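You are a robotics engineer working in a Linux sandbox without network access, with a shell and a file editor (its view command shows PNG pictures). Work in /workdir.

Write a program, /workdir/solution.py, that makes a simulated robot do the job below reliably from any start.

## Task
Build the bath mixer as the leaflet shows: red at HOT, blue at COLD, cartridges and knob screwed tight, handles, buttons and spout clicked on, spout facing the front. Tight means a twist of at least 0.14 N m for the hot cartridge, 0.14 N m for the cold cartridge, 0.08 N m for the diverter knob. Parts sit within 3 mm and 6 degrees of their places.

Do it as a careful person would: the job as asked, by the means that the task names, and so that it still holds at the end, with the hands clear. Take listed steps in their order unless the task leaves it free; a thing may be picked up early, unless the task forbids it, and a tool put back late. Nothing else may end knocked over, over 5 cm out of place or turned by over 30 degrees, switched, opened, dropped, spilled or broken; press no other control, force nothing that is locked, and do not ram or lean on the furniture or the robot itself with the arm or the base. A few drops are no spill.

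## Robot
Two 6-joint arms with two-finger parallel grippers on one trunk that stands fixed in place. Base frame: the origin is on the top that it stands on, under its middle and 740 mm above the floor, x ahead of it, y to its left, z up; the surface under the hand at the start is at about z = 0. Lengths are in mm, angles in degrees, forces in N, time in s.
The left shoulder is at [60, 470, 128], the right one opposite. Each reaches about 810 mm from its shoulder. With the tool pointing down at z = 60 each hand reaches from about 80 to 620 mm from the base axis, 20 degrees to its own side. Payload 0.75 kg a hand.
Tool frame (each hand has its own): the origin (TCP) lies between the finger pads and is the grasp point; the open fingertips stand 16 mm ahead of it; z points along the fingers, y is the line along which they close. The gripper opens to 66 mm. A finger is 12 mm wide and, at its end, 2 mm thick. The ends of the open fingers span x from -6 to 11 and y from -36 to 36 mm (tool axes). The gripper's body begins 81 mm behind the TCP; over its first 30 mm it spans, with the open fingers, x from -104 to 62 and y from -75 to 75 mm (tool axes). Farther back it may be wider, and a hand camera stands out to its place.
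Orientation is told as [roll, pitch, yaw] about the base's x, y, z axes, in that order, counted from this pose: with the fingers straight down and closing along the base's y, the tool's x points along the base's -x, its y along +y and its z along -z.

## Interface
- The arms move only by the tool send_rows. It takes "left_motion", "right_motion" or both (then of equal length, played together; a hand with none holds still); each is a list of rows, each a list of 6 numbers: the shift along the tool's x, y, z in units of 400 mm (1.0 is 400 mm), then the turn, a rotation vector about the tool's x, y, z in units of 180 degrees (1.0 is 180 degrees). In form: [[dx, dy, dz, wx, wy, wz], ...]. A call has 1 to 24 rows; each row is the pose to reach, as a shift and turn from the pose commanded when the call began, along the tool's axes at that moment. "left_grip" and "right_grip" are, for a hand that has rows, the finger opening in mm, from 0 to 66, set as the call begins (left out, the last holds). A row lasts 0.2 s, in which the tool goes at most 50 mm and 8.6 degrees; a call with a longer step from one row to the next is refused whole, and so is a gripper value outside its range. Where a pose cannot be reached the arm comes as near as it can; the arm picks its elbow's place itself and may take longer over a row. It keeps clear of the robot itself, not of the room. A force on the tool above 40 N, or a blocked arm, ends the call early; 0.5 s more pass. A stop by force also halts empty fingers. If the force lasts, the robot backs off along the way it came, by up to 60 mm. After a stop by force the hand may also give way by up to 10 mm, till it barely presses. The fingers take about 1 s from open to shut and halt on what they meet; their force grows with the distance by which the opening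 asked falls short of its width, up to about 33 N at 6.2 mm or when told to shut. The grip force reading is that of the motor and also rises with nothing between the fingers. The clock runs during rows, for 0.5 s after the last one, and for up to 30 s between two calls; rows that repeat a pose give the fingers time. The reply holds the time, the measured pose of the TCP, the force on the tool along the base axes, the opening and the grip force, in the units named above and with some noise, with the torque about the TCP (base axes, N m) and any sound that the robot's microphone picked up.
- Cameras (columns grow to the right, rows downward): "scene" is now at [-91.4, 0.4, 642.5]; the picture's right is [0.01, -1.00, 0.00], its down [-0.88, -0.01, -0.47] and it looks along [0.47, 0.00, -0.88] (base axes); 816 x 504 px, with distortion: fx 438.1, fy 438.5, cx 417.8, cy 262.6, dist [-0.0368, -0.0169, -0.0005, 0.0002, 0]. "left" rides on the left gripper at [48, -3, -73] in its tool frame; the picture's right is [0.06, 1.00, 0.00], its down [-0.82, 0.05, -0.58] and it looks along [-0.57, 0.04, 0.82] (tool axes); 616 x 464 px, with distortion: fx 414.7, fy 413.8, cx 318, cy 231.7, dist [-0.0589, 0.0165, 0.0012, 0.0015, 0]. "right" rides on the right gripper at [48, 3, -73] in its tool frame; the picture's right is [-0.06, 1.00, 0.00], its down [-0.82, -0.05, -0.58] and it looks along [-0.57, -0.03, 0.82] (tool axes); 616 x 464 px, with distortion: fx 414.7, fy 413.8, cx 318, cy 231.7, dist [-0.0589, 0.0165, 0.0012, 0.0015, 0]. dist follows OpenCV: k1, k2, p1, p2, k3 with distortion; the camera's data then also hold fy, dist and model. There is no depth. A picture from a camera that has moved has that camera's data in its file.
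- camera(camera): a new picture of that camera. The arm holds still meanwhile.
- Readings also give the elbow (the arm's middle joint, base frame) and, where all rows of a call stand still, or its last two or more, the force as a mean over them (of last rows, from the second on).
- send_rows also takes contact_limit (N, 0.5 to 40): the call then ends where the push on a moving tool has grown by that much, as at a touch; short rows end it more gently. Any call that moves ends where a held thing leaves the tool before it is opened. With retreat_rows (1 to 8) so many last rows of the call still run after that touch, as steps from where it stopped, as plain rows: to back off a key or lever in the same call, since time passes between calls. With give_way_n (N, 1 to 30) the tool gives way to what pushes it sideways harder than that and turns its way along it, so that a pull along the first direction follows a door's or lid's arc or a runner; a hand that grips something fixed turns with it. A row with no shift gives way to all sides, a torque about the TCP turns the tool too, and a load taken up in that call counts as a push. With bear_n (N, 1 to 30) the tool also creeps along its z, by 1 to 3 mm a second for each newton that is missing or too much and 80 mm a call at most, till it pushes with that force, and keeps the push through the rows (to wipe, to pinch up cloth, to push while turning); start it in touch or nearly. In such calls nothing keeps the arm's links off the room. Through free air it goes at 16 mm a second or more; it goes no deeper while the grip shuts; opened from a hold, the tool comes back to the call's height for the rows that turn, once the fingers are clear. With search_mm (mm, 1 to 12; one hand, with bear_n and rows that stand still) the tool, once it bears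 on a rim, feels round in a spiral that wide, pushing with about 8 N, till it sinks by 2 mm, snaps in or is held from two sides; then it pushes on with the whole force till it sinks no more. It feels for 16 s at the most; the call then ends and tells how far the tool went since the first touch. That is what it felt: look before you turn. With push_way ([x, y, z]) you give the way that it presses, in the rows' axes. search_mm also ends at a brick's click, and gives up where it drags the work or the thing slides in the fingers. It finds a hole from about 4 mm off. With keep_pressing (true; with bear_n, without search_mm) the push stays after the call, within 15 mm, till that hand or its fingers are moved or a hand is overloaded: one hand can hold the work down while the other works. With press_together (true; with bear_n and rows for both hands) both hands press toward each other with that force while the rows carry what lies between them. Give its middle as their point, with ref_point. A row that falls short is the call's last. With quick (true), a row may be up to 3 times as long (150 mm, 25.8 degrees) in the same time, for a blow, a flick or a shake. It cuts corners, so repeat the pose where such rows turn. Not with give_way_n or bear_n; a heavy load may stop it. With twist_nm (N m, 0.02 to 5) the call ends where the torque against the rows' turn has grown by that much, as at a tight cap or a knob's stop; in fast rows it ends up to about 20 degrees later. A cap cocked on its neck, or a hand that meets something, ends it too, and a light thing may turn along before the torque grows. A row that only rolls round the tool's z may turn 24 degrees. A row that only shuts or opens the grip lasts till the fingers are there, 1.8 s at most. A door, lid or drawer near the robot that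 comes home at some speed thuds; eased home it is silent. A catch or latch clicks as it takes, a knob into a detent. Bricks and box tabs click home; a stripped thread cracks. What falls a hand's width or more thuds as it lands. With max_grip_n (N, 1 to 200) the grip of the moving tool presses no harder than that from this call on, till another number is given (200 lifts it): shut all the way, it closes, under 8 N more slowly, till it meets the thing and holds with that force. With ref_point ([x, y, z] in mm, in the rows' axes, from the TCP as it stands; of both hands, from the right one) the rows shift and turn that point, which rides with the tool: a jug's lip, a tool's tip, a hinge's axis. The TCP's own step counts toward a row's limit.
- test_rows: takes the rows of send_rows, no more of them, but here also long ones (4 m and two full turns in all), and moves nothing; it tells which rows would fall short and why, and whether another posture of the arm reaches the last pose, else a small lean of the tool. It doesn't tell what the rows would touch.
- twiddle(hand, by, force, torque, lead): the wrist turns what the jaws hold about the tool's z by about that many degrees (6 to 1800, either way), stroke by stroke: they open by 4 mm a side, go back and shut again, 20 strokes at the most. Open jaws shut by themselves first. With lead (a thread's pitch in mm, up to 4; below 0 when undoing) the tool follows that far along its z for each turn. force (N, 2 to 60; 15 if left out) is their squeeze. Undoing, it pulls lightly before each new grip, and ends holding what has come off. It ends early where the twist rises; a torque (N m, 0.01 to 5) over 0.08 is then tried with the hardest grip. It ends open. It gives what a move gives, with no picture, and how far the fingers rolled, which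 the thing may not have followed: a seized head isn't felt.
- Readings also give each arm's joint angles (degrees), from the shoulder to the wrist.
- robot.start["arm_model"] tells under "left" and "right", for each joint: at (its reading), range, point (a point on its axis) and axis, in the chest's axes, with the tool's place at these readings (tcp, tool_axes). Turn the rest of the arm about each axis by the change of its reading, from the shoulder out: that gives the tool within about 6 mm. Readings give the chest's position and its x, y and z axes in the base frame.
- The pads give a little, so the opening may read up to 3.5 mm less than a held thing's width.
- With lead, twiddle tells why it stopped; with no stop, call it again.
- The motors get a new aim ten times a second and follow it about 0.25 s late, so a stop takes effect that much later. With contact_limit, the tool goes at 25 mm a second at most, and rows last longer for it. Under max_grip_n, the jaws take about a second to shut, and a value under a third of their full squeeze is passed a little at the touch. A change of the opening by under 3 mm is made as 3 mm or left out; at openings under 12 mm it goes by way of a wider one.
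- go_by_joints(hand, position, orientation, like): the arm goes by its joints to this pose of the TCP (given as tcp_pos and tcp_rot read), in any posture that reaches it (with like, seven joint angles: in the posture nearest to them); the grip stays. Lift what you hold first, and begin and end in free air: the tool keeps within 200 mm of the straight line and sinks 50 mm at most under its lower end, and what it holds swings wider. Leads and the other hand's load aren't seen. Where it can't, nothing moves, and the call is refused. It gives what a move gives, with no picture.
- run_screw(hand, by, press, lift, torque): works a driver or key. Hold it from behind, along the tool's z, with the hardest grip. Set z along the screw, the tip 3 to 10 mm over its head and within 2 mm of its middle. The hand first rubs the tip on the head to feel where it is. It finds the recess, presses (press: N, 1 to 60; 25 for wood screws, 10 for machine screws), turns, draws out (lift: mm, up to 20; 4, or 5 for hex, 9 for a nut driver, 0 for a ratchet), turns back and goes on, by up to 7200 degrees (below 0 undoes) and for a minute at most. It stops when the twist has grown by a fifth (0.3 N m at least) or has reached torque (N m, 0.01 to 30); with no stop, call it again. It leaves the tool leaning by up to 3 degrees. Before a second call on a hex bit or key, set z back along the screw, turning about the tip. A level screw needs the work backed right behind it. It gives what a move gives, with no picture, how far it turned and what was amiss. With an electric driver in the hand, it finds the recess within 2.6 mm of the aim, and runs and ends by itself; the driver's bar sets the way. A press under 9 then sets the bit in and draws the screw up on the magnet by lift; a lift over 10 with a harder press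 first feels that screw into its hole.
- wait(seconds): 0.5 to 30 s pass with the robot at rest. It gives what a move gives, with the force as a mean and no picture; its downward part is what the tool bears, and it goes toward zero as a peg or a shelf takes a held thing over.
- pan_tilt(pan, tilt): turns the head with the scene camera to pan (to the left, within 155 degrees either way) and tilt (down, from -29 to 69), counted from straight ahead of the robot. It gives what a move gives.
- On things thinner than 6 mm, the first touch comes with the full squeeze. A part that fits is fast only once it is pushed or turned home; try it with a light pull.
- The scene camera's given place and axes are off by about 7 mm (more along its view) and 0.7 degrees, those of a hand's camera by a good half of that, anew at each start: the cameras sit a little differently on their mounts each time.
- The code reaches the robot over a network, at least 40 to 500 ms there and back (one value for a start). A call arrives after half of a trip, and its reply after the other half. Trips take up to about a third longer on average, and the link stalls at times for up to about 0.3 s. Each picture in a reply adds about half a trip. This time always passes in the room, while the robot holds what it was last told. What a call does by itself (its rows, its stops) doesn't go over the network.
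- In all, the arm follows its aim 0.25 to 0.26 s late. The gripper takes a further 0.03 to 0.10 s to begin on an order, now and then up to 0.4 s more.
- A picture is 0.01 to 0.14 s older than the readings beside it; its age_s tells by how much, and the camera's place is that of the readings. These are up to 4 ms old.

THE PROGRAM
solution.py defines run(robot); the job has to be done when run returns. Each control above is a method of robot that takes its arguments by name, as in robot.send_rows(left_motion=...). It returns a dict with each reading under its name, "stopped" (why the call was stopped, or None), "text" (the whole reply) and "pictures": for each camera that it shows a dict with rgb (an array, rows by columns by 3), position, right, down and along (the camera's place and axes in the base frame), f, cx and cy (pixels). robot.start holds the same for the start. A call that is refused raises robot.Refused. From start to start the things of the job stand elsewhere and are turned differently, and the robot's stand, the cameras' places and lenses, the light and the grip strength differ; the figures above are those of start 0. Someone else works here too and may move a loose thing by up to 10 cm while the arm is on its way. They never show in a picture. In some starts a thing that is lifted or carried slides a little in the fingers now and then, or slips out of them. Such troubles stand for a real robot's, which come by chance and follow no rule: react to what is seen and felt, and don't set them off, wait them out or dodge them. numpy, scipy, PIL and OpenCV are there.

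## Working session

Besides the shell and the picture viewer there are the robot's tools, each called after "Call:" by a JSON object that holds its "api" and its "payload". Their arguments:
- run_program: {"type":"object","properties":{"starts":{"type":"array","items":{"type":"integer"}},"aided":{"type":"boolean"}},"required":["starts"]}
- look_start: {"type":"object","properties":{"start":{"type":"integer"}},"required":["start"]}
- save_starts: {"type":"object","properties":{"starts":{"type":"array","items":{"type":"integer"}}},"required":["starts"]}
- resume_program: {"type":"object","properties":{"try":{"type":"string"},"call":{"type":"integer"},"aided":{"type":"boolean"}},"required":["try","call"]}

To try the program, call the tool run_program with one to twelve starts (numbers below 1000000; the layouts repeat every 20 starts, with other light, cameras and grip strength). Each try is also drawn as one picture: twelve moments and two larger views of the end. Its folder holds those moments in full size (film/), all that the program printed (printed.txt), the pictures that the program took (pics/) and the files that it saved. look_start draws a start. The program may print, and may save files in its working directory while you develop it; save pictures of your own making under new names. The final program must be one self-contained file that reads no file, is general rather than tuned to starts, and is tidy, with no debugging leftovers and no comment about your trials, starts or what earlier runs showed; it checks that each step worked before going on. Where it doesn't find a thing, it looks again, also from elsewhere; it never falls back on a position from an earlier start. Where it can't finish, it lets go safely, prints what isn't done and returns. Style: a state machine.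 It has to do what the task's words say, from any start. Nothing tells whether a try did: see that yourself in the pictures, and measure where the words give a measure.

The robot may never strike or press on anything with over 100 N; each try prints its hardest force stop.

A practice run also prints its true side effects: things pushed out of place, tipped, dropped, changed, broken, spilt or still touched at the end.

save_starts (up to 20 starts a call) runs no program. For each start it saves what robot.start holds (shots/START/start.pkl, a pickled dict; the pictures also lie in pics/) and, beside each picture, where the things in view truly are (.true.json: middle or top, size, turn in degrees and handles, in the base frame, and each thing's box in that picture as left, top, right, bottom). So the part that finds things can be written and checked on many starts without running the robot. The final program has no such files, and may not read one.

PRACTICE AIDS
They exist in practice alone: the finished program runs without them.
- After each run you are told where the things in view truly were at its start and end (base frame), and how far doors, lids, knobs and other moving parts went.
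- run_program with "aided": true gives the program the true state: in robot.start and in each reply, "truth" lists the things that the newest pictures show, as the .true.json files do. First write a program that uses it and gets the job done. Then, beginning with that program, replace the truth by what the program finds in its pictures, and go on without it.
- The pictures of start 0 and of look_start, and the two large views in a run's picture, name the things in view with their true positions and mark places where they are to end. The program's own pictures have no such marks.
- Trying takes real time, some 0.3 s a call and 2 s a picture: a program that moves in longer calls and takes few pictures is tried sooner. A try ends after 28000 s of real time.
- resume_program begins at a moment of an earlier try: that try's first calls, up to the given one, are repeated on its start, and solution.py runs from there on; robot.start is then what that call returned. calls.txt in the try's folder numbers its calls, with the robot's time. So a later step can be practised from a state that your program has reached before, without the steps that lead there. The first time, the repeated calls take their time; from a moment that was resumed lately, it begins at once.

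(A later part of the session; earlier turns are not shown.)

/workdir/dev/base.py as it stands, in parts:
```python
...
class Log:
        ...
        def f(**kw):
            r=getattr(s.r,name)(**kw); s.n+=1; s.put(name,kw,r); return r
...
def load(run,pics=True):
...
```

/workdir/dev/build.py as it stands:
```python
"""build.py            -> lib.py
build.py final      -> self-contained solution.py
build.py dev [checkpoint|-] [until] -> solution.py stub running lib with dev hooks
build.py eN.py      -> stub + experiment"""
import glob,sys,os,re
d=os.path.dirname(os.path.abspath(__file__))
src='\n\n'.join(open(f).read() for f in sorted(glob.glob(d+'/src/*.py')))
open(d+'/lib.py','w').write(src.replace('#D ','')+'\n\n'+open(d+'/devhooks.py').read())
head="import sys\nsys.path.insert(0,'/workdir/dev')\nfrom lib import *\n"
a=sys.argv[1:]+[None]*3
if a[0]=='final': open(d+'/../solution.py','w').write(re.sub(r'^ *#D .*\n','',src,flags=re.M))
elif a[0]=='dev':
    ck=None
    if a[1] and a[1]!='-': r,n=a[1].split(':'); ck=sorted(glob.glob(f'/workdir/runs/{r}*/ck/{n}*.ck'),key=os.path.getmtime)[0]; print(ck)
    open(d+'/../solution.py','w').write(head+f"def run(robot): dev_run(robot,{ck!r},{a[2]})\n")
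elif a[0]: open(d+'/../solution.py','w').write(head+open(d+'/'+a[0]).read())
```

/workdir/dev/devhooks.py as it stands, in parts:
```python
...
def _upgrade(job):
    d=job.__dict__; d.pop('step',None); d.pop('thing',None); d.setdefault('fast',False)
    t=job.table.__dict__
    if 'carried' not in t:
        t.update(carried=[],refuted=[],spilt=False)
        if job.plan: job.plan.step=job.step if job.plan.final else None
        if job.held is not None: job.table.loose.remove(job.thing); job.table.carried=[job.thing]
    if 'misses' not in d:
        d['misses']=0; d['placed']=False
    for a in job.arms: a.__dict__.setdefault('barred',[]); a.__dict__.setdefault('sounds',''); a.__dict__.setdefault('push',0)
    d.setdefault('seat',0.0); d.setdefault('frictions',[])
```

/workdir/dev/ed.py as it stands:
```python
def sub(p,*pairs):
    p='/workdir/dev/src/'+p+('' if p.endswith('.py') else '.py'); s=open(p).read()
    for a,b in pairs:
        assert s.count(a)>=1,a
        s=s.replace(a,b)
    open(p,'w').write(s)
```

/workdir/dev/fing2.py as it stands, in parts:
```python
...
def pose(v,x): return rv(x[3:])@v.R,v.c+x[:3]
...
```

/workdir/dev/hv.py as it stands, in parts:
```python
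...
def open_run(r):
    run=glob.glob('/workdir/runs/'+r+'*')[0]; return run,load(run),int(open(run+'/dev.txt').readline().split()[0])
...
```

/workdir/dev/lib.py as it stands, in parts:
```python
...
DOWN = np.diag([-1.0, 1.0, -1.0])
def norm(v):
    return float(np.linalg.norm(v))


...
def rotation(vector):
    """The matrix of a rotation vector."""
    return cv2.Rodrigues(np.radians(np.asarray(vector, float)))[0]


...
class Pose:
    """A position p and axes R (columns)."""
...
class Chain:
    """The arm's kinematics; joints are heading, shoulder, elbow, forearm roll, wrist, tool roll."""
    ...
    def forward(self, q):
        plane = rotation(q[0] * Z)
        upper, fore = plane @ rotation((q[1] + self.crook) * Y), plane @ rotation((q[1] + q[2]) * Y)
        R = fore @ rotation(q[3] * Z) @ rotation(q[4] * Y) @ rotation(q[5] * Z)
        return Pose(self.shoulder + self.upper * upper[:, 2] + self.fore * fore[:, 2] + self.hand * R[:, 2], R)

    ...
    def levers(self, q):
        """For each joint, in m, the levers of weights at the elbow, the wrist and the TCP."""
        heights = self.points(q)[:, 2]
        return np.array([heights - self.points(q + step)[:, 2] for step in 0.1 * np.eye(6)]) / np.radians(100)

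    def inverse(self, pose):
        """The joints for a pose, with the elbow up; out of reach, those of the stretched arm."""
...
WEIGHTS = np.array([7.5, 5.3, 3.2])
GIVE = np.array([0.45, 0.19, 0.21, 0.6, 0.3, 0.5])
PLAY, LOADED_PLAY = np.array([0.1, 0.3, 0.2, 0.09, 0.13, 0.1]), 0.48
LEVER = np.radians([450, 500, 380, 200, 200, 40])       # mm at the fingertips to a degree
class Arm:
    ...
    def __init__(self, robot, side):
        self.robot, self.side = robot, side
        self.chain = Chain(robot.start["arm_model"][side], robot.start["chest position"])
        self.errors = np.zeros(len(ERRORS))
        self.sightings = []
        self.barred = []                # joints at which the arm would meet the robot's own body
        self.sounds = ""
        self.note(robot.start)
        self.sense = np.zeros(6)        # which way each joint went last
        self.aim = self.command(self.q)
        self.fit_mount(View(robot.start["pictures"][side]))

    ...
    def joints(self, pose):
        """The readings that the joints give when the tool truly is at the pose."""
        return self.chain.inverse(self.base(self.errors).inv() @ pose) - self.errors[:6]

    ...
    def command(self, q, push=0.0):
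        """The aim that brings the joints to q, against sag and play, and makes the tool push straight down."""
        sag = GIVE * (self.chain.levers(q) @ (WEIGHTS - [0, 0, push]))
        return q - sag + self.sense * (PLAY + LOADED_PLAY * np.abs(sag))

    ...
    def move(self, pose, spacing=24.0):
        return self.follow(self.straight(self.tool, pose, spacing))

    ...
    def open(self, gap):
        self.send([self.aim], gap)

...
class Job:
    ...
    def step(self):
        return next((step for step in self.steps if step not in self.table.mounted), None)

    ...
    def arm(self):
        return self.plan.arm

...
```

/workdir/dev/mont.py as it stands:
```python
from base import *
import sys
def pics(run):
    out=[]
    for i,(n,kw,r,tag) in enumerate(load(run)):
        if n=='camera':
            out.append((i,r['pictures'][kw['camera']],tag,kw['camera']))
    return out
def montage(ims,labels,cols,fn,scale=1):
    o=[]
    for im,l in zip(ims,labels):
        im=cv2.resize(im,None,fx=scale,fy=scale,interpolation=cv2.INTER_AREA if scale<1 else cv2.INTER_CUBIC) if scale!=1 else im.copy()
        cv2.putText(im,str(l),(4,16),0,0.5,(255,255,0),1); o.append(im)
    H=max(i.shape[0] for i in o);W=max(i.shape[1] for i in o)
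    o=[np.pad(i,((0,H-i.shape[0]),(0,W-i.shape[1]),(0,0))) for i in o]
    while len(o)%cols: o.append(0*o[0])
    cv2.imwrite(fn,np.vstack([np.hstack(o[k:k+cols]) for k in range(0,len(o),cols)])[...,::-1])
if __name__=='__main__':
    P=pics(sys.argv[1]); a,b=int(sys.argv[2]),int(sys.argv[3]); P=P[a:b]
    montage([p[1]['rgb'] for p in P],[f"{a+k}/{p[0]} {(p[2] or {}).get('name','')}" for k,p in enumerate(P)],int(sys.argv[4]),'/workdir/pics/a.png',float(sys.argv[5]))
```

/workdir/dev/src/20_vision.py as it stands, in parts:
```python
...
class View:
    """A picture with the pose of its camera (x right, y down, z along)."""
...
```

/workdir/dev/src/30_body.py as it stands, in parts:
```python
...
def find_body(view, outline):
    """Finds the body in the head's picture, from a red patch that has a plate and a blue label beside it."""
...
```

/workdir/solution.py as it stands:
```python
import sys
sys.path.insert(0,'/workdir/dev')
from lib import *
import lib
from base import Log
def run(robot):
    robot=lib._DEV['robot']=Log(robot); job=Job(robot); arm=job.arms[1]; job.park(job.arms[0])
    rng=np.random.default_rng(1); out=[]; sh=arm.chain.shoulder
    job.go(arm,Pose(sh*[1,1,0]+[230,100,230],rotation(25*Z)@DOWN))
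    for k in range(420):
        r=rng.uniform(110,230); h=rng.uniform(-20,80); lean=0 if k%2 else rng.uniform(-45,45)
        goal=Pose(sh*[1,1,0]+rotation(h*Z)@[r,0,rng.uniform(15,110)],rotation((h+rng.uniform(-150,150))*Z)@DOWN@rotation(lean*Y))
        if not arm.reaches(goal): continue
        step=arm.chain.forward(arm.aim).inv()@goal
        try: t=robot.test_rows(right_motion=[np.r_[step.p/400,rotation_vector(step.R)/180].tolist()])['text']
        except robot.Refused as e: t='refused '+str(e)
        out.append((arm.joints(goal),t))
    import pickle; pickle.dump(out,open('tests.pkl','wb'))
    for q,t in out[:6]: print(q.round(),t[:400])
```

```bash
cd /workdir/dev; cat > t23.py <<'EOF'
from hv import *
for r in sys.argv[1:]:
    run,L,n0=open_run(r); o=[]
    for k,e in enumerate(L[:40]):
        if 'scene' in e[2].get('pictures',{}) and e[0]=='camera':
            v=View(e[2]['pictures']['scene']); t=time.time(); f=find_body(v,body_outline); o.append('%d:(%.0f,%.0f,%.0f) %.2f/%d %.1fs'%(k,*f.pose.p[:2],f.pose.yaw,f.support,f.count,time.time()-t))
    print(r,' | '.join(o))
EOF
python3 t23.py 032_start41 032_start48 032_start49 032_start50 032_start51 032_start52 032_start53 032_start54 032_start55 032_start57 032_start58 032_start59; cat dv.py | head -60
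```

```text
032_start41 6:(361,-49,-0) 0.68/550 0.4s | 8:(362,-53,0) 0.65/553 0.3s | 10:(362,-46,0) 0.66/554 0.3s | 12:(360,-49,0) 0.65/550 0.3s | 14:(365,-56,0) 0.73/553 0.3s | 16:(366,-43,-0) 0.71/552 0.3s | 18:(363,-49,0) 0.70/551 0.3s | 20:(362,-49,-0) 0.67/550 0.3s | 22:(362,-53,0) 0.68/553 0.4s | 24:(362,-45,0) 0.67/554 0.3s | 26:(360,-49,0) 0.70/550 0.3s | 28:(366,-56,0) 0.72/553 0.3s | 30:(366,-43,-0) 0.69/552 0.4s | 32:(363,-49,0) 0.68/551 0.3s | 34:(362,-49,0) 0.64/550 0.3s | 36:(362,-53,0) 0.69/553 0.3s | 38:(362,-46,0) 0.66/554 0.3s
032_start48 7:(375,-5,-0) 0.68/550 0.3s | 23:(375,-5,-0) 0.68/550 0.3s
032_start49 6:(369,-48,0) 0.70/553 0.3s | 22:(368,-48,0) 0.67/553 0.3s
032_start50 6:(368,-9,0) 0.71/550 0.3s | 22:(368,-9,0) 0.71/550 0.3s
032_start51 6:(370,-145,0) 0.66/540 0.3s | 22:(370,-145,0) 0.65/540 0.3s
032_start52 6:(366,-47,-1) 0.67/552 0.4s | 22:(366,-47,-1) 0.68/552 0.4s
032_start53 6:(318,-63,-0) 0.65/551 0.3s | 22:(318,-63,-0) 0.64/550 0.3s
032_start54 6:(373,-59,-0) 0.69/549 0.3s | 22:(373,-59,-0) 0.69/549 0.3s
032_start55 6:(371,-47,-1) 0.69/553 0.3s | 22:(371,-47,-1) 0.69/553 0.3s
032_start57 6:(378,-45,0) 0.68/552 0.3s | 22:(378,-45,0) 0.69/552 0.3s
032_start58 4:(361,-10,-1) 0.65/550 0.4s | 20:(361,-9,-1) 0.65/550 0.4s
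032_start59 4:(357,-56,0) 0.72/549 0.4s | 20:(357,-56,0) 0.72/549 0.4s
from lib import *
import pickle, json, time
from base import load
from mont import montage
np.set_printoptions(suppress=True,linewidth=200,precision=2)
class Fake:
    def __init__(s,st): s.start=st
def replay(run):
    """yields (index, arm, view, tag, truth) with the arm's state at each hand picture"""
    L=load(run); st=L[0][2]; arms={h:Arm(Fake(st),h) for h in('left','right')}
    for i,(n,kw,r,tag) in enumerate(L):
        if 'left_tcp_pos' in r:
            for a in arms.values(): a.note(r)
        if n=='camera' and kw['camera']!='scene':
            a=arms[kw['camera']]; v=View(r['pictures'][a.side]); a.place_view(v)
            yield i,a,v,tag or {},r.get('truth')
def draw(v,curve,col=(0,255,0),z=1,im=None):
    if im is None: im=cv2.resize(v.rgb,None,fx=z,fy=z,interpolation=cv2.INTER_CUBIC)
    uv=v.project(curve[:,:3]); uv=uv[v.shows(uv,0)]
    for p in (uv+.5)*z-.5: cv2.circle(im,(int(p[0]*16),int(p[1]*16)),12,col,-1,cv2.LINE_AA,4)
    return im
def truth_of(i):
    return json.load(open(f'/workdir/shots/{i}/pics/000_scene.true.json'))
def run_truth(run):
    out={}
    for n,kw,r,tag in load(run,False):
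        for t in r.get('truth') or []:
            if not any(o['name']==t['name'] and norm(np.subtract(o['centre'],t['centre']))<15 for o in out.values()): out[len(out)]=t
    return list(out.values())
def true_body(run):
    p=find_body(View([r for n,kw,r,t in load(run) if 'scene' in (r.get('pictures') or {})][-1 if 0 else 0]['pictures']['scene'])).pose.p
    return Pose([round((p[0]-20)/50)*50+20,round(p[1]/50)*50,0])
def things(i):
    return json.load(open(f'/workdir/shots/{i}/pics/000_scene.true.json'))['things']
def scene(i):
    return View(pickle.load(open(f'/workdir/shots/{i}/start.pkl','rb'))['pictures']['scene'])
def ortho(v,origin,ex,ey,x0,x1,y0,y1,s=9,gamma=.8):
    xs=np.arange(x0*s,x1*s)/s; ys=np.arange(y1*s,y0*s,-1)/s
    P=origin+xs[None,:,None]*ex+ys[:,None,None]*ey
    im=cv2.remap(((v.rgb/255.)**gamma*255).astype(np.uint8),v.project(P).astype(np.float32),None,cv2.INTER_CUBIC)
    step=5 if s>5 else 10
    for x in range(x0,x1):
        for y in range(y0,y1):
            if x%step==0 and y%step==0: cv2.drawMarker(im,(int((x-x0)*s),int((y1-y)*s)),(0,0,255) if x%(2*step) or y%(2*step) else (255,0,255),cv2.MARKER_CROSS,5)
            if x==x0 and y%(2*step)==0: cv2.putText(im,str(y),(0,int((y1-y)*s)+4),0,.4,(0,0,0))
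            if y==y0 and x%(2*step)==0: cv2.putText(im,str(x),(int((x-x0)*s)-6,im.shape[0]-2),0,.4,(0,0,0))
    return im
def hand_view(L,job,k,n0=0):
    """the hand picture at call k with the arm's state then"""
    j=k-n0
    while L[j][0]!='camera': j-=1
    a=[x for x in job.arms if x.side==L[j][1]['camera']][0]; i=j
    while 'left_tcp_pos' not in L[i][2]: i-=1
    a.note(L[i][2]); v=View(L[j][2]['pictures'][a.side]); a.place_view(v); return a,v
```

```bash
cd /workdir/dev; ls ../runs/032_start58/ck | sort -n | sed -n 14,32p | tr '\n' ' '; python3 build.py dev 032_start58:135 4; cat ../solution.py
```

```text
59_CARRY.ck 62_SET_DOWN.ck 72_APPROACH.ck 72_CHOOSE.ck 80_GRASP.ck 94_CARRY.ck 97_INSERT.ck 106_RELEASE.ck 109_CHECK.ck 110_APPROACH.ck 110_CHOOSE.ck 116_GRASP.ck 124_CARRY.ck 127_INSERT.ck 135_SCREW.ck 171_RELEASE.ck 174_CHECK.ck 185_SCREW.ck 202_RELEASE.ck /workdir/runs/032_start58/ck/135_SCREW.ck
import sys
sys.path.insert(0,'/workdir/dev')
from lib import *
def run(robot): dev_run(robot,'/workdir/runs/032_start58/ck/135_SCREW.ck',4)
```

```bash
cd /workdir/dev; python3 - <<'EOF'
s=open('devhooks.py').read()
s=s.replace("d.setdefault('seat',0.0);","d.setdefault('seat',job.plan.target.p[2]-(job.plan.step.rest-job.plan.step.home) if job.plan and job.plan.step else 0.0);")
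open('devhooks.py','w').write(s)
EOF
python3 build.py dev 032_start58:135 4
```

```text
/workdir/runs/032_start58/ck/135_SCREW.ck
```

Call:
{"api": "resume_program", "payload": {"try": "032_start58", "call": 135}}

```text
start 58: the program ran to its end; ended at 502 s after 178 calls; force stops 0; side effects: none; picture: runs/034_start58/film.png
truly, at the start (base frame, mm): valve seat middle [461.0, 228.0, 6.0], turned 56.0 degrees; valve shroud middle [307.0, 471.0, 14.0], turned 117.0 degrees; valve seat middle [190.0, 284.0, 6.0], turned 122.0 degrees; valve shroud middle [518.0, 456.0, 14.0], turned -142.0 degrees; spout collar middle [214.0, -54.0, 6.0], turned 121.0 degrees; hot cartridge middle [342.0, 379.0, 35.0], turned -74.0 degrees; hot cross handle middle [202.0, 356.0, 14.0], turned -107.0 degrees; hot index button middle [370.0, 278.0, 20.0], turned -74.0 degrees; cold cartridge middle [357.0, 326.0, 35.0], turned -74.0 degrees; cold cross handle middle [123.0, 192.0, 14.0], turned -117.0 degrees; cold index button middle [382.0, 234.0, 20.0], turned -74.0 degrees; bath spout middle [386.0, -285.0, 62.0], turned -123.0 degrees; diverter knob middle [145.0, -342.0, 15.0], turned -128.0 degrees; spout block middle [388.0, -286.0, 36.0], turned -123.0 degrees; cartridge block middle [362.0, 307.0, 9.0], turned -74.0 degrees
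truly, at the end (base frame, mm): valve shroud middle [307.0, 471.0, 14.0], turned 117.0 degrees; valve shroud middle [518.0, 456.0, 14.0], turned -142.0 degrees; spout collar middle [214.0, -54.0, 6.0], turned 121.0 degrees; hot cartridge middle [358.0, 90.0, 95.0], turned -76.0 degrees; hot cross handle middle [202.0, 356.0, 14.0], turned -107.0 degrees; hot index button middle [369.0, 278.0, 20.0], turned -74.0 degrees; cold cartridge middle [358.0, -90.0, 95.0], turned -140.0 degrees; cold cross handle middle [123.0, 192.0, 14.0], turned -117.0 degrees; cold index button middle [382.0, 235.0, 20.0], turned -74.0 degrees; bath spout middle [386.0, -285.0, 62.0], turned -123.0 degrees; diverter knob middle [145.0, -342.0, 15.0], turned -128.0 degrees
hot cartridge: mounted
cold cartridge: no grip: the hand was 5 mm off, the jaws 44 mm apart
cold cartridge: mounted
The mixer is built.
```

```bash
cd /workdir/runs/034_start58; cut -c1-150 dev.txt | head -120
```

```text
135 -- SCREW hot cartridge t 241.6
139 stroke 1050.0 0.01 [-1.0 0.2 -1.4] 23.2 None
145 stroke 902.7 0.09 [0.9 -0.0 4.0] 23.5 None
151 stroke 603.1 0.09 [-1.4 0.1 -0.9] 23.5 None
158 stroke 303.1 0.05 [0.9 -0.2 1.9] 23.5 None
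162 -- TIGHTEN hot cartridge t 289.7
168 tighten -155.9 0.09 0.32 23.2 
169 tighten -151.4 0.10 0.32 23.2 
170 tighten -146.4 0.18 0.32 23.2 
171 tighten -141.4 0.24 0.32 23.2 
172 tighten -139.4 0.25 0.32 23.2 
173 tighten -137.0 0.23 0.32 23.2 
174 tighten -134.6 0.27 0.32 23.2 
175 tighten -132.2 0.31 0.32 23.2 
176 tighten -129.7 0.33 0.32 23.2 
176 -- RELEASE hot cartridge t 302.2
179 -- CHECK hot cartridge t 305.7
183 body [0.1 0.3 0.3] -0.04 0.80 188
183 check [-0.4 0.3 1.4] -15.4 0.84 0.84 0.27 True
183 PRINT hot cartridge: mounted
183 -- CHOOSE cold cartridge t 312.4
183 plan left None 1.52 [351.0 316.3 6.0] [230.0 20.0 0.0] [-25.0 5.0 121.0 -2.0 54.0 15.0] [-67.0 30.0 84.0 -2.0 66.0 -14.0] lean 0.00
183 -- APPROACH cold cartridge t 312.4
188 seen [0.2 0.1 -0.7] 2.29 0.74 0.74 -0.17
188 plan left None 1.49 [351.2 316.4 5.3] [230.0 20.0 0.0] [-25.0 6.0 121.0 -2.0 54.0 13.0] [-67.0 30.0 84.0 -2.0 66.0 -14.0] lean 0.00
188 -- GRASP cold cartridge t 319.7
190 seen [-0.5 0.3 0.7] 0.39 0.76 0.76 -0.11
192 at grasp [-0.4 0.3 0.6]
194 grip 23.0 32.8
196 held [0.2 0.0 0.1] [-0.0 0.4 0.2] 0.83 0.81 0.83 -0.26 23.0
196 -- CARRY cold cartridge t 328.5
199 -- SET_DOWN cold cartridge t 335.0
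200 held [0.0 -0.0 -0.0] [0.0 0.0 0.3] 0.87 0.88 0.87 -0.29 23.0
206 lined up [-0.0 0.5 2.5]
207 lowered [-1.4 -0.5 1.0] 0.00 4.0
208 lowered [-1.4 -0.5 1.0] 0.00 4.9
209 lowered [-1.3 -0.7 1.0] 4.5 5.3
210 lowered [-1.3 -0.7 1.0] 9.0 10.9
213 -- CHOOSE cold cartridge t 350.1
213 plan right cold cartridge 1.06 [228.7 19.2 0.0] [348.2 -99.0 72.0] [71.0 40.0 66.0 -0.0 73.0 10.0] [52.0 27.0 75.0 -0.0 78.0 -17.0] lean 0.00
213 -- APPROACH cold cartridge t 350.1
220 seen [0.3 -1.1 -1.5] 0.40 0.78 0.78 -0.26
220 plan right cold cartridge 1.05 [229.0 18.2 -1.5] [348.2 -99.0 72.0] [71.0 40.0 66.0 -0.0 73.0 10.0] [52.0 27.0 75.0 -0.0 78.0 -17.0] lean 0.00
220 -- GRASP cold cartridge t 371.4
222 seen [0.3 -0.6 0.4] -0.01 0.78 0.78 -0.29
230 at grasp [3.3 -0.5 3.8]
230 grip 44.4 0.00
233 PRINT cold cartridge: no grip: the hand was 5 mm off, the jaws 44 mm apart
233 -- CHOOSE cold cartridge t 386.1
233 plan right cold cartridge 1.63 [229.3 17.6 -1.1] [348.2 -99.0 72.0] [71.0 40.0 66.0 -0.0 73.0 -50.0] [52.0 27.0 75.0 -0.0 78.0 -17.0] lean 0.00
233 -- APPROACH cold cartridge t 386.1
236 seen [-0.5 0.3 0.3] -0.31 0.84 0.84 -0.18
236 plan right cold cartridge 1.62 [228.8 17.9 -0.8] [348.2 -99.0 72.0] [71.0 40.0 66.0 -0.0 73.0 -50.0] [52.0 27.0 75.0 -0.0 78.0 -17.0] lean 0.00
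236 -- GRASP cold cartridge t 390.5
238 seen [0.4 -0.4 -0.0] 0.08 0.90 0.78 -0.27
242 at grasp [0.3 0.3 1.2]
244 grip 23.0 33.3
246 held [0.4 -0.0 0.0] [0.3 0.2 0.2] 0.97 0.88 0.70 -0.28 23.0
246 -- CARRY cold cartridge t 401.2
249 -- INSERT cold cartridge t 407.9
250 held [0.0 -0.1 -0.1] [0.1 -0.0 0.2] 0.86 0.84 0.86 -0.29 23.0
250 body [-0.4 -0.7 0.4] -0.08 0.85 273
254 lined up [-0.1 0.4 4.2]
255 lowered [-1.7 -0.3 4.1] 0.00 1.30
256 lowered [-0.2 -0.1 -0.4] 0.00 7.7
257 held [-0.1 -0.1 0.1] [0.0 -0.1 -0.1] 0.88 0.88 0.88 -0.29 23.0
257 body [-0.1 -0.1 0.1] -0.09 0.84 247
257 inserted [-0.1 -0.0 -0.1] 
257 -- SCREW cold cartridge t 415.8
261 stroke 1050.0 -0.02 [-0.1 1.0 -0.8] 23.2 None
269 stroke 893.1 0.04 [-0.5 1.6 4.8] 23.5 None
277 stroke 593.2 0.08 [-0.0 -0.9 1.8] 23.5 None
283 stroke 293.1 0.03 [-0.1 0.5 0.2] 23.5 None
283 -- TIGHTEN cold cartridge t 464.2
292 tighten -103.0 0.09 0.29 23.2 
293 tighten -98.6 0.13 0.29 23.2 
294 tighten -93.9 0.18 0.29 23.2 
295 tighten -91.5 0.17 0.29 23.2 
296 tighten -87.0 0.20 0.29 23.2 
297 tighten -84.7 0.25 0.29 23.2 
298 tighten -82.5 0.30 0.29 23.2 
299 tighten -81.4 0.26 0.29 23.2 
300 tighten -78.6 0.27 0.29 23.2 
301 tighten -76.2 0.23 0.29 23.2 
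302 tighten -74.4 0.41 0.29 23.5 
303 tighten -74.0 0.46 0.29 23.5 
303 -- RELEASE cold cartridge t 483.9
306 -- CHECK cold cartridge t 487.8
310 body [-0.2 0.1 0.2] 0.08 0.85 391
310 check [-0.0 -0.1 0.5] -20.2 0.86 0.86 -0.26 True
310 PRINT cold cartridge: mounted
310 -- CHOOSE  t 492.5
310 -- FINISH  t 492.5
313 PRINT The mixer is built.
```

```bash
cd /workdir/dev; cat rw.py; python3 rw.py 034_start58 219 234
```

```text
"""rw.py run k0 k1: one line per call"""
from hv import *
run,L,n0=open_run(sys.argv[1])
for k in range(int(sys.argv[2]),int(sys.argv[3])+1):
    n,kw,r,tag=L[k-n0]
    if n!='send_rows': print(k,n,kw); continue
    s='left' if 'left_motion' in kw else 'right'
    o={a:b for a,b in kw.items() if 'motion' not in a}
    print(k,len(kw[s+'_motion']),np.array(r[s+'_tcp_pos']),np.array(r[s+'_tcp_rot']),'F',np.array(r[s+'_wrist_force']),'M',r[s+'_moment'][2],'g',r[s+'_finger_gap'],r[s+'_gripper_force'],*['%s=%s'%(a[-6:],b) for a,b in o.items()],(r['stopped'] or '')[:60],*[l for l in r['text'].split('\n') if l.startswith('heard')])
219 1 [237.2  31.6 136.9] [-0.2 -1.  60.1] F [ -6.  -14.7  -3.3] M 0.03 g 44.4 0.1 t_grip=44.0 
220 camera {'camera': 'right'}
221 4 [237.7  25.1  79. ] [-0.4 -0.2 60. ] F [0.3 1.6 4.3] M -0.01 g 44.4 0.1 
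222 camera {'camera': 'right'}
223 2 [237.5  29.2  81.9] [ 0.  -0.5 60.7] F [ -5.4 -13.8  -1.9] M -0.01 g 44.4 0.1 
224 5 [236.6  26.7  37.5] [ 0.  -0.3 60.8] F [0.9 2.6 4.6] M 0.08 g 44.4 0.2 
225 2 [236.8  27.7  31.5] [ 0.  -0.4 60.2] F [1.4 3.1 3.9] M -0.05 g 44.4 0.1 
226 2 [237.1  29.2  36.3] [-0.2 -1.  60.5] F [ 2.1  2.  -7.2] M -0.05 g 44.4 0.2 
227 2 [235.5  28.   33.6] [ 0.  -0.3 61. ] F [-0.5  0.6  2.6] M -0.02 g 44.4 0.0 
228 2 [236.9  26.7  33. ] [-0.1 -0.2 60.8] F [ 5.3 16.  -2. ] M -0.01 g 44.4 0.1 
229 2 [239.5  30.8  38.4] [-0.3 -1.4 60.2] F [ 4.1  8.9 -3.8] M 0.04 g 44.4 0.0 
230 2 [235.8  24.7  30.1] [ 0.   0.1 60.5] F [-0.8  0.3  2.5] M 0.04 g 44.4 0.0 
231 2 [235.7  23.8  29.6] [-0.1  0.5 60.6] F [2.3 2.3 1.6] M 0.01 g 44.4 0.1 
232 1 [235.9  23.8  29.6] [-0.2  0.5 60.7] F [-3.2 -8.  -0.2] M 0.0 g 38.4 0.0 t_grip=38.0 
233 6 [236.1  27.2  81.8] [-0.2  0.4 60.8] F [ 0.8  1.6 -5.9] M 0.01 g 38.4 0.2 
234 11 [236.6  28.5 133.6] [ -0.5  -0.1 120.8] F [ 0.9  0.9 -5.7] M 0.01 g 38.4 0.1 
```

```bash
cd /workdir/runs; python3 - <<'EOF'
import glob,re,numpy as np
for d in sorted(glob.glob('032_*')+glob.glob('028_*')):
    M=[];N=[];last=0
    for l in open(d+'/dev.txt'):
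        w=l.split()
        if 'at grasp' in l:
            v=np.array([float(x) for x in l.split('[')[1].strip('] \n').split()]); M.append(v); N.append(int(w[0])-last)
        if w[1]=='seen': last=int(w[0])
    if not M: continue
    M=np.array(M); s=np.hypot(M[:,0],M[:,1])
    print(d,len(M),'side med %.1f max %.1f'%(np.median(s),s.max()),'z',M[:,2].min(),M[:,2].max(),'calls',' '.join(map(str,N)))
EOF
```

```text
028_start40 17 side med 0.7 max 1.0 z -1.3 1.1 calls 2 8 3 2 8 2 2 2 7 2 2 2 7 6 4 5 5
028_start42 19 side med 0.6 max 1.5 z -0.5 1.3 calls 2 2 2 4 2 5 3 8 3 2 2 4 2 5 7 2 3 2 2
028_start43 17 side med 0.5 max 1.7 z -1.2 1.5 calls 4 2 3 2 3 4 7 2 3 3 3 8 2 3 4 4 4
028_start44 9 side med 0.5 max 1.6 z -0.8 1.2 calls 3 7 8 2 2 8 4 5 2
028_start45 17 side med 0.4 max 1.4 z -3.5 1.1 calls 3 7 3 2 4 3 3 5 2 2 4 2 3 7 3 4 4
028_start46 13 side med 0.4 max 1.8 z -0.2 1.3 calls 2 3 3 4 2 8 4 2 2 2 2 3 6
028_start47 19 side med 0.6 max 1.5 z -1.5 2.4 calls 8 5 9 3 5 2 2 3 7 2 2 4 7 3 7 2 7 3 3
028_start56 5 side med 0.5 max 0.9 z 0.0 2.1 calls 4 8 2 3 6
032_start41 18 side med 0.4 max 0.7 z -0.9 1.2 calls 3 3 2 2 3 7 7 5 2 4 2 2 4 5 2 2 2 2
032_start48 17 side med 0.5 max 0.8 z -0.7 1.1 calls 3 2 5 2 3 3 2 3 3 2 2 4 3 2 3 2 2
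032_start49 9 side med 0.4 max 1.3 z -1.1 1.6 calls 5 4 2 2 4 4 9 2 2
032_start50 19 side med 0.5 max 1.3 z -1.0 1.0 calls 2 5 3 4 5 2 4 3 5 2 2 3 7 7 4 2 3 2 6
032_start51 20 side med 0.5 max 1.7 z -0.7 1.2 calls 3 7 2 2 3 6 2 2 2 2 6 7 2 2 4 4 3 2 3 3
032_start52 18 side med 0.4 max 1.1 z -1.0 1.1 calls 2 7 6 2 3 3 2 5 2 2 2 3 4 2 2 6 5 2
032_start53 16 side med 0.4 max 0.8 z -1.4 1.2 calls 2 7 9 5 3 4 6 2 2 2 2 4 7 3 3 5
032_start54 19 side med 3.0 max 4.7 z -49.7 0.5 calls 2 2 2 71 2 3 2 2 9 9 9 9 9 9 9 9 9 9 9
032_start55 17 side med 0.5 max 1.1 z -1.2 1.4 calls 3 3 3 3 3 8 6 3 3 2 6 3 2 4 2 2 7
032_start57 18 side med 0.5 max 2.2 z -1.4 1.2 calls 5 3 2 3 2 2 6 4 3 6 7 2 4 2 2 6 2 7
032_start58 20 side med 0.4 max 1.1 z -1.1 1.6 calls 2 2 8 2 65 94 2 3 2 2 2 6 7 2 2 3 2 2 2 2
032_start59 18 side med 0.5 max 1.7 z -1.0 0.9 calls 3 6 2 4 2 2 2 5 2 7 2 2 7 6 5 2 2 6
```

```bash
cd /workdir/dev; cat > t24.py <<'EOF'
from hv import *
for r in sys.argv[1:]:
    run=glob.glob('/workdir/runs/'+r+'*')[0]; L=load(run,False); st=L[0][2]; out=[]
    for side in('left','right'):
        ch=Chain(st['arm_model'][side],st['chest position']); S=[[],[],[]]; prev=None; sense=np.zeros(6); free=False
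        for n,kw,rp,tag in L:
            if side+'_tcp_pos' not in rp: continue
            roll,pitch,yaw=rp[side+'_tcp_rot']; P=Pose(rp[side+'_tcp_pos'],rotation(yaw*Z)@rotation(pitch*Y)@rotation(roll*X)@DOWN); q=ch.inverse(P)
            if side+'_motion' in kw and prev is not None:
                row=np.array(kw[side+'_motion'][-1]); c=ch.inverse(ch.forward(prev)@Pose(row[:3]*400,rotation(row[3:]*180)))-prev; d=q-prev
                empty=rp[side+'_gripper_force']<2
                if norm(row[:3])*400<40 and empty and not rp['stopped']:
                    play=PLAY+LOADED_PLAY*np.abs(GIVE*(ch.levers(q)@WEIGHTS))
                    for j in range(3):
                        if sense[j]*d[j]<-0.1 and c[j]*d[j]>0: S[j].append((c[j]-d[j])*np.sign(d[j])/2/play[j])
                sense=np.where(np.abs(d)>0.1,np.sign(d),np.where(np.abs(c)>0.1,0,sense))
            prev=q
        out.append(side[0]+' '+' '.join('%.2f±%.2f(%d)'%(np.median(s),np.subtract(*np.percentile(s,[84,16]))/2,len(s)) if s else '-' for s in S))
    print(r,' | '.join(out))
EOF
python3 t24.py 032_start41 032_start48 032_start49 032_start50 032_start51 032_start52 032_start53 032_start54 032_start55 032_start57 032_start58 032_start59 028_start40 028_start42 028_start43 028_start45 028_start47
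```

```text
032_start41 l 1.07±0.44(10) 0.88±0.17(10) 0.68±0.48(18) | r 0.53±0.20(4) 0.73±0.12(18) 0.35±0.42(27)
032_start48 l 0.97±0.49(6) 0.93±0.11(10) 0.75±0.15(10) | r 0.38±0.48(10) 0.79±0.18(25) 0.59±0.53(31)
032_start49 l 1.11±0.87(6) 0.88±0.18(14) 0.22±0.65(16) | r 0.77±0.06(2) 0.96±0.18(5) 0.87±0.25(9)
032_start50 l 1.04±0.60(12) 0.93±0.09(21) 0.75±0.25(29) | r -0.15±0.34(4) 0.83±0.18(25) 0.63±0.70(33)
032_start51 l 0.67±0.68(9) 0.89±0.03(4) 0.96±0.24(9) | r 0.63±0.54(10) 0.88±0.11(25) 0.76±0.33(26)
032_start52 l 0.45±0.52(6) 0.85±0.24(11) 0.66±0.29(15) | r 0.35±0.62(9) 0.82±0.18(23) 0.53±0.50(33)
032_start53 l 0.75±0.46(4) 0.90±0.08(16) 0.67±0.33(26) | r 0.45±0.85(16) 0.87±0.17(24) 0.58±0.37(28)
032_start54 l 0.65±0.34(2) 0.91±0.20(12) 0.56±0.50(11) | r 0.14±1.62(17) 0.73±0.21(10) 0.47±0.32(10)
032_start55 l 0.59±0.39(6) 0.78±0.38(15) 0.63±0.37(23) | r 0.39±0.51(12) 0.85±0.13(18) 0.39±0.57(36)
032_start57 l 0.92±0.64(10) 0.90±0.48(11) 0.75±0.26(12) | r 0.55±0.55(12) 0.93±0.16(15) 0.69±0.53(24)
032_start58 l 0.63±0.31(11) 0.85±0.08(15) 0.79±0.25(14) | r 0.61±0.46(10) 0.86±0.18(20) 0.52±0.37(29)
032_start59 l 0.40±0.44(10) 0.89±0.10(20) 0.79±0.45(18) | r 0.86±0.58(4) 0.87±0.21(15) 0.66±0.47(29)
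028_start40 l 1.06±0.68(2) 0.73±0.14(6) 0.52±0.38(11) | r 1.27±0.33(4) 1.04±0.18(3) 0.78±0.29(13)
028_start42 l 0.40±0.37(6) 1.13±0.00(1) 0.81±0.22(11) | r -0.09±0.44(4) 0.05±0.00(1) 0.56±0.68(14)
028_start43 l 0.61±0.36(6) 0.96±0.15(2) 0.66±0.11(6) | r 0.64±0.81(6) 0.08±0.49(9) 0.72±0.53(18)
028_start45 l 0.44±0.59(6) 1.03±0.33(6) 0.44±0.45(24) | r 1.05±0.38(4) -0.18±0.00(1) 1.02±0.48(8)
028_start47 l 0.75±0.59(6) 0.73±0.19(8) 0.55±0.58(22) | r 0.49±0.83(8) - 0.81±0.44(16)
```

```bash
cd /workdir/dev; cat > p5.py <<'EOF'
from ed import sub
sub('40_arm',('''                break
            self.move(pose, 10)
''','''                break
            # The play of a joint that has to turn back is made up for only in part, so that it does not overshoot.
            self.sense = self.sense * np.where((self.joints(pose) - self.q) * LEVER * self.sense < -0.15, 0.6, 1)
            self.aim = self.command(self.q)
            self.move(pose, 10)
'''))
sub('70_job',('''        else:
            arm.barred.append(arm.joints(tool))
''','''        elif self.troubles > 1:
            arm.barred.append(arm.joints(tool))
'''))
EOF
PYTHONPATH=. python3 p5.py; python3 build.py dev -; cat ../solution.py; rm -rf src_035; cp -r src src_035
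```

```text
import sys
sys.path.insert(0,'/workdir/dev')
from lib import *
def run(robot): dev_run(robot,None,None)
```

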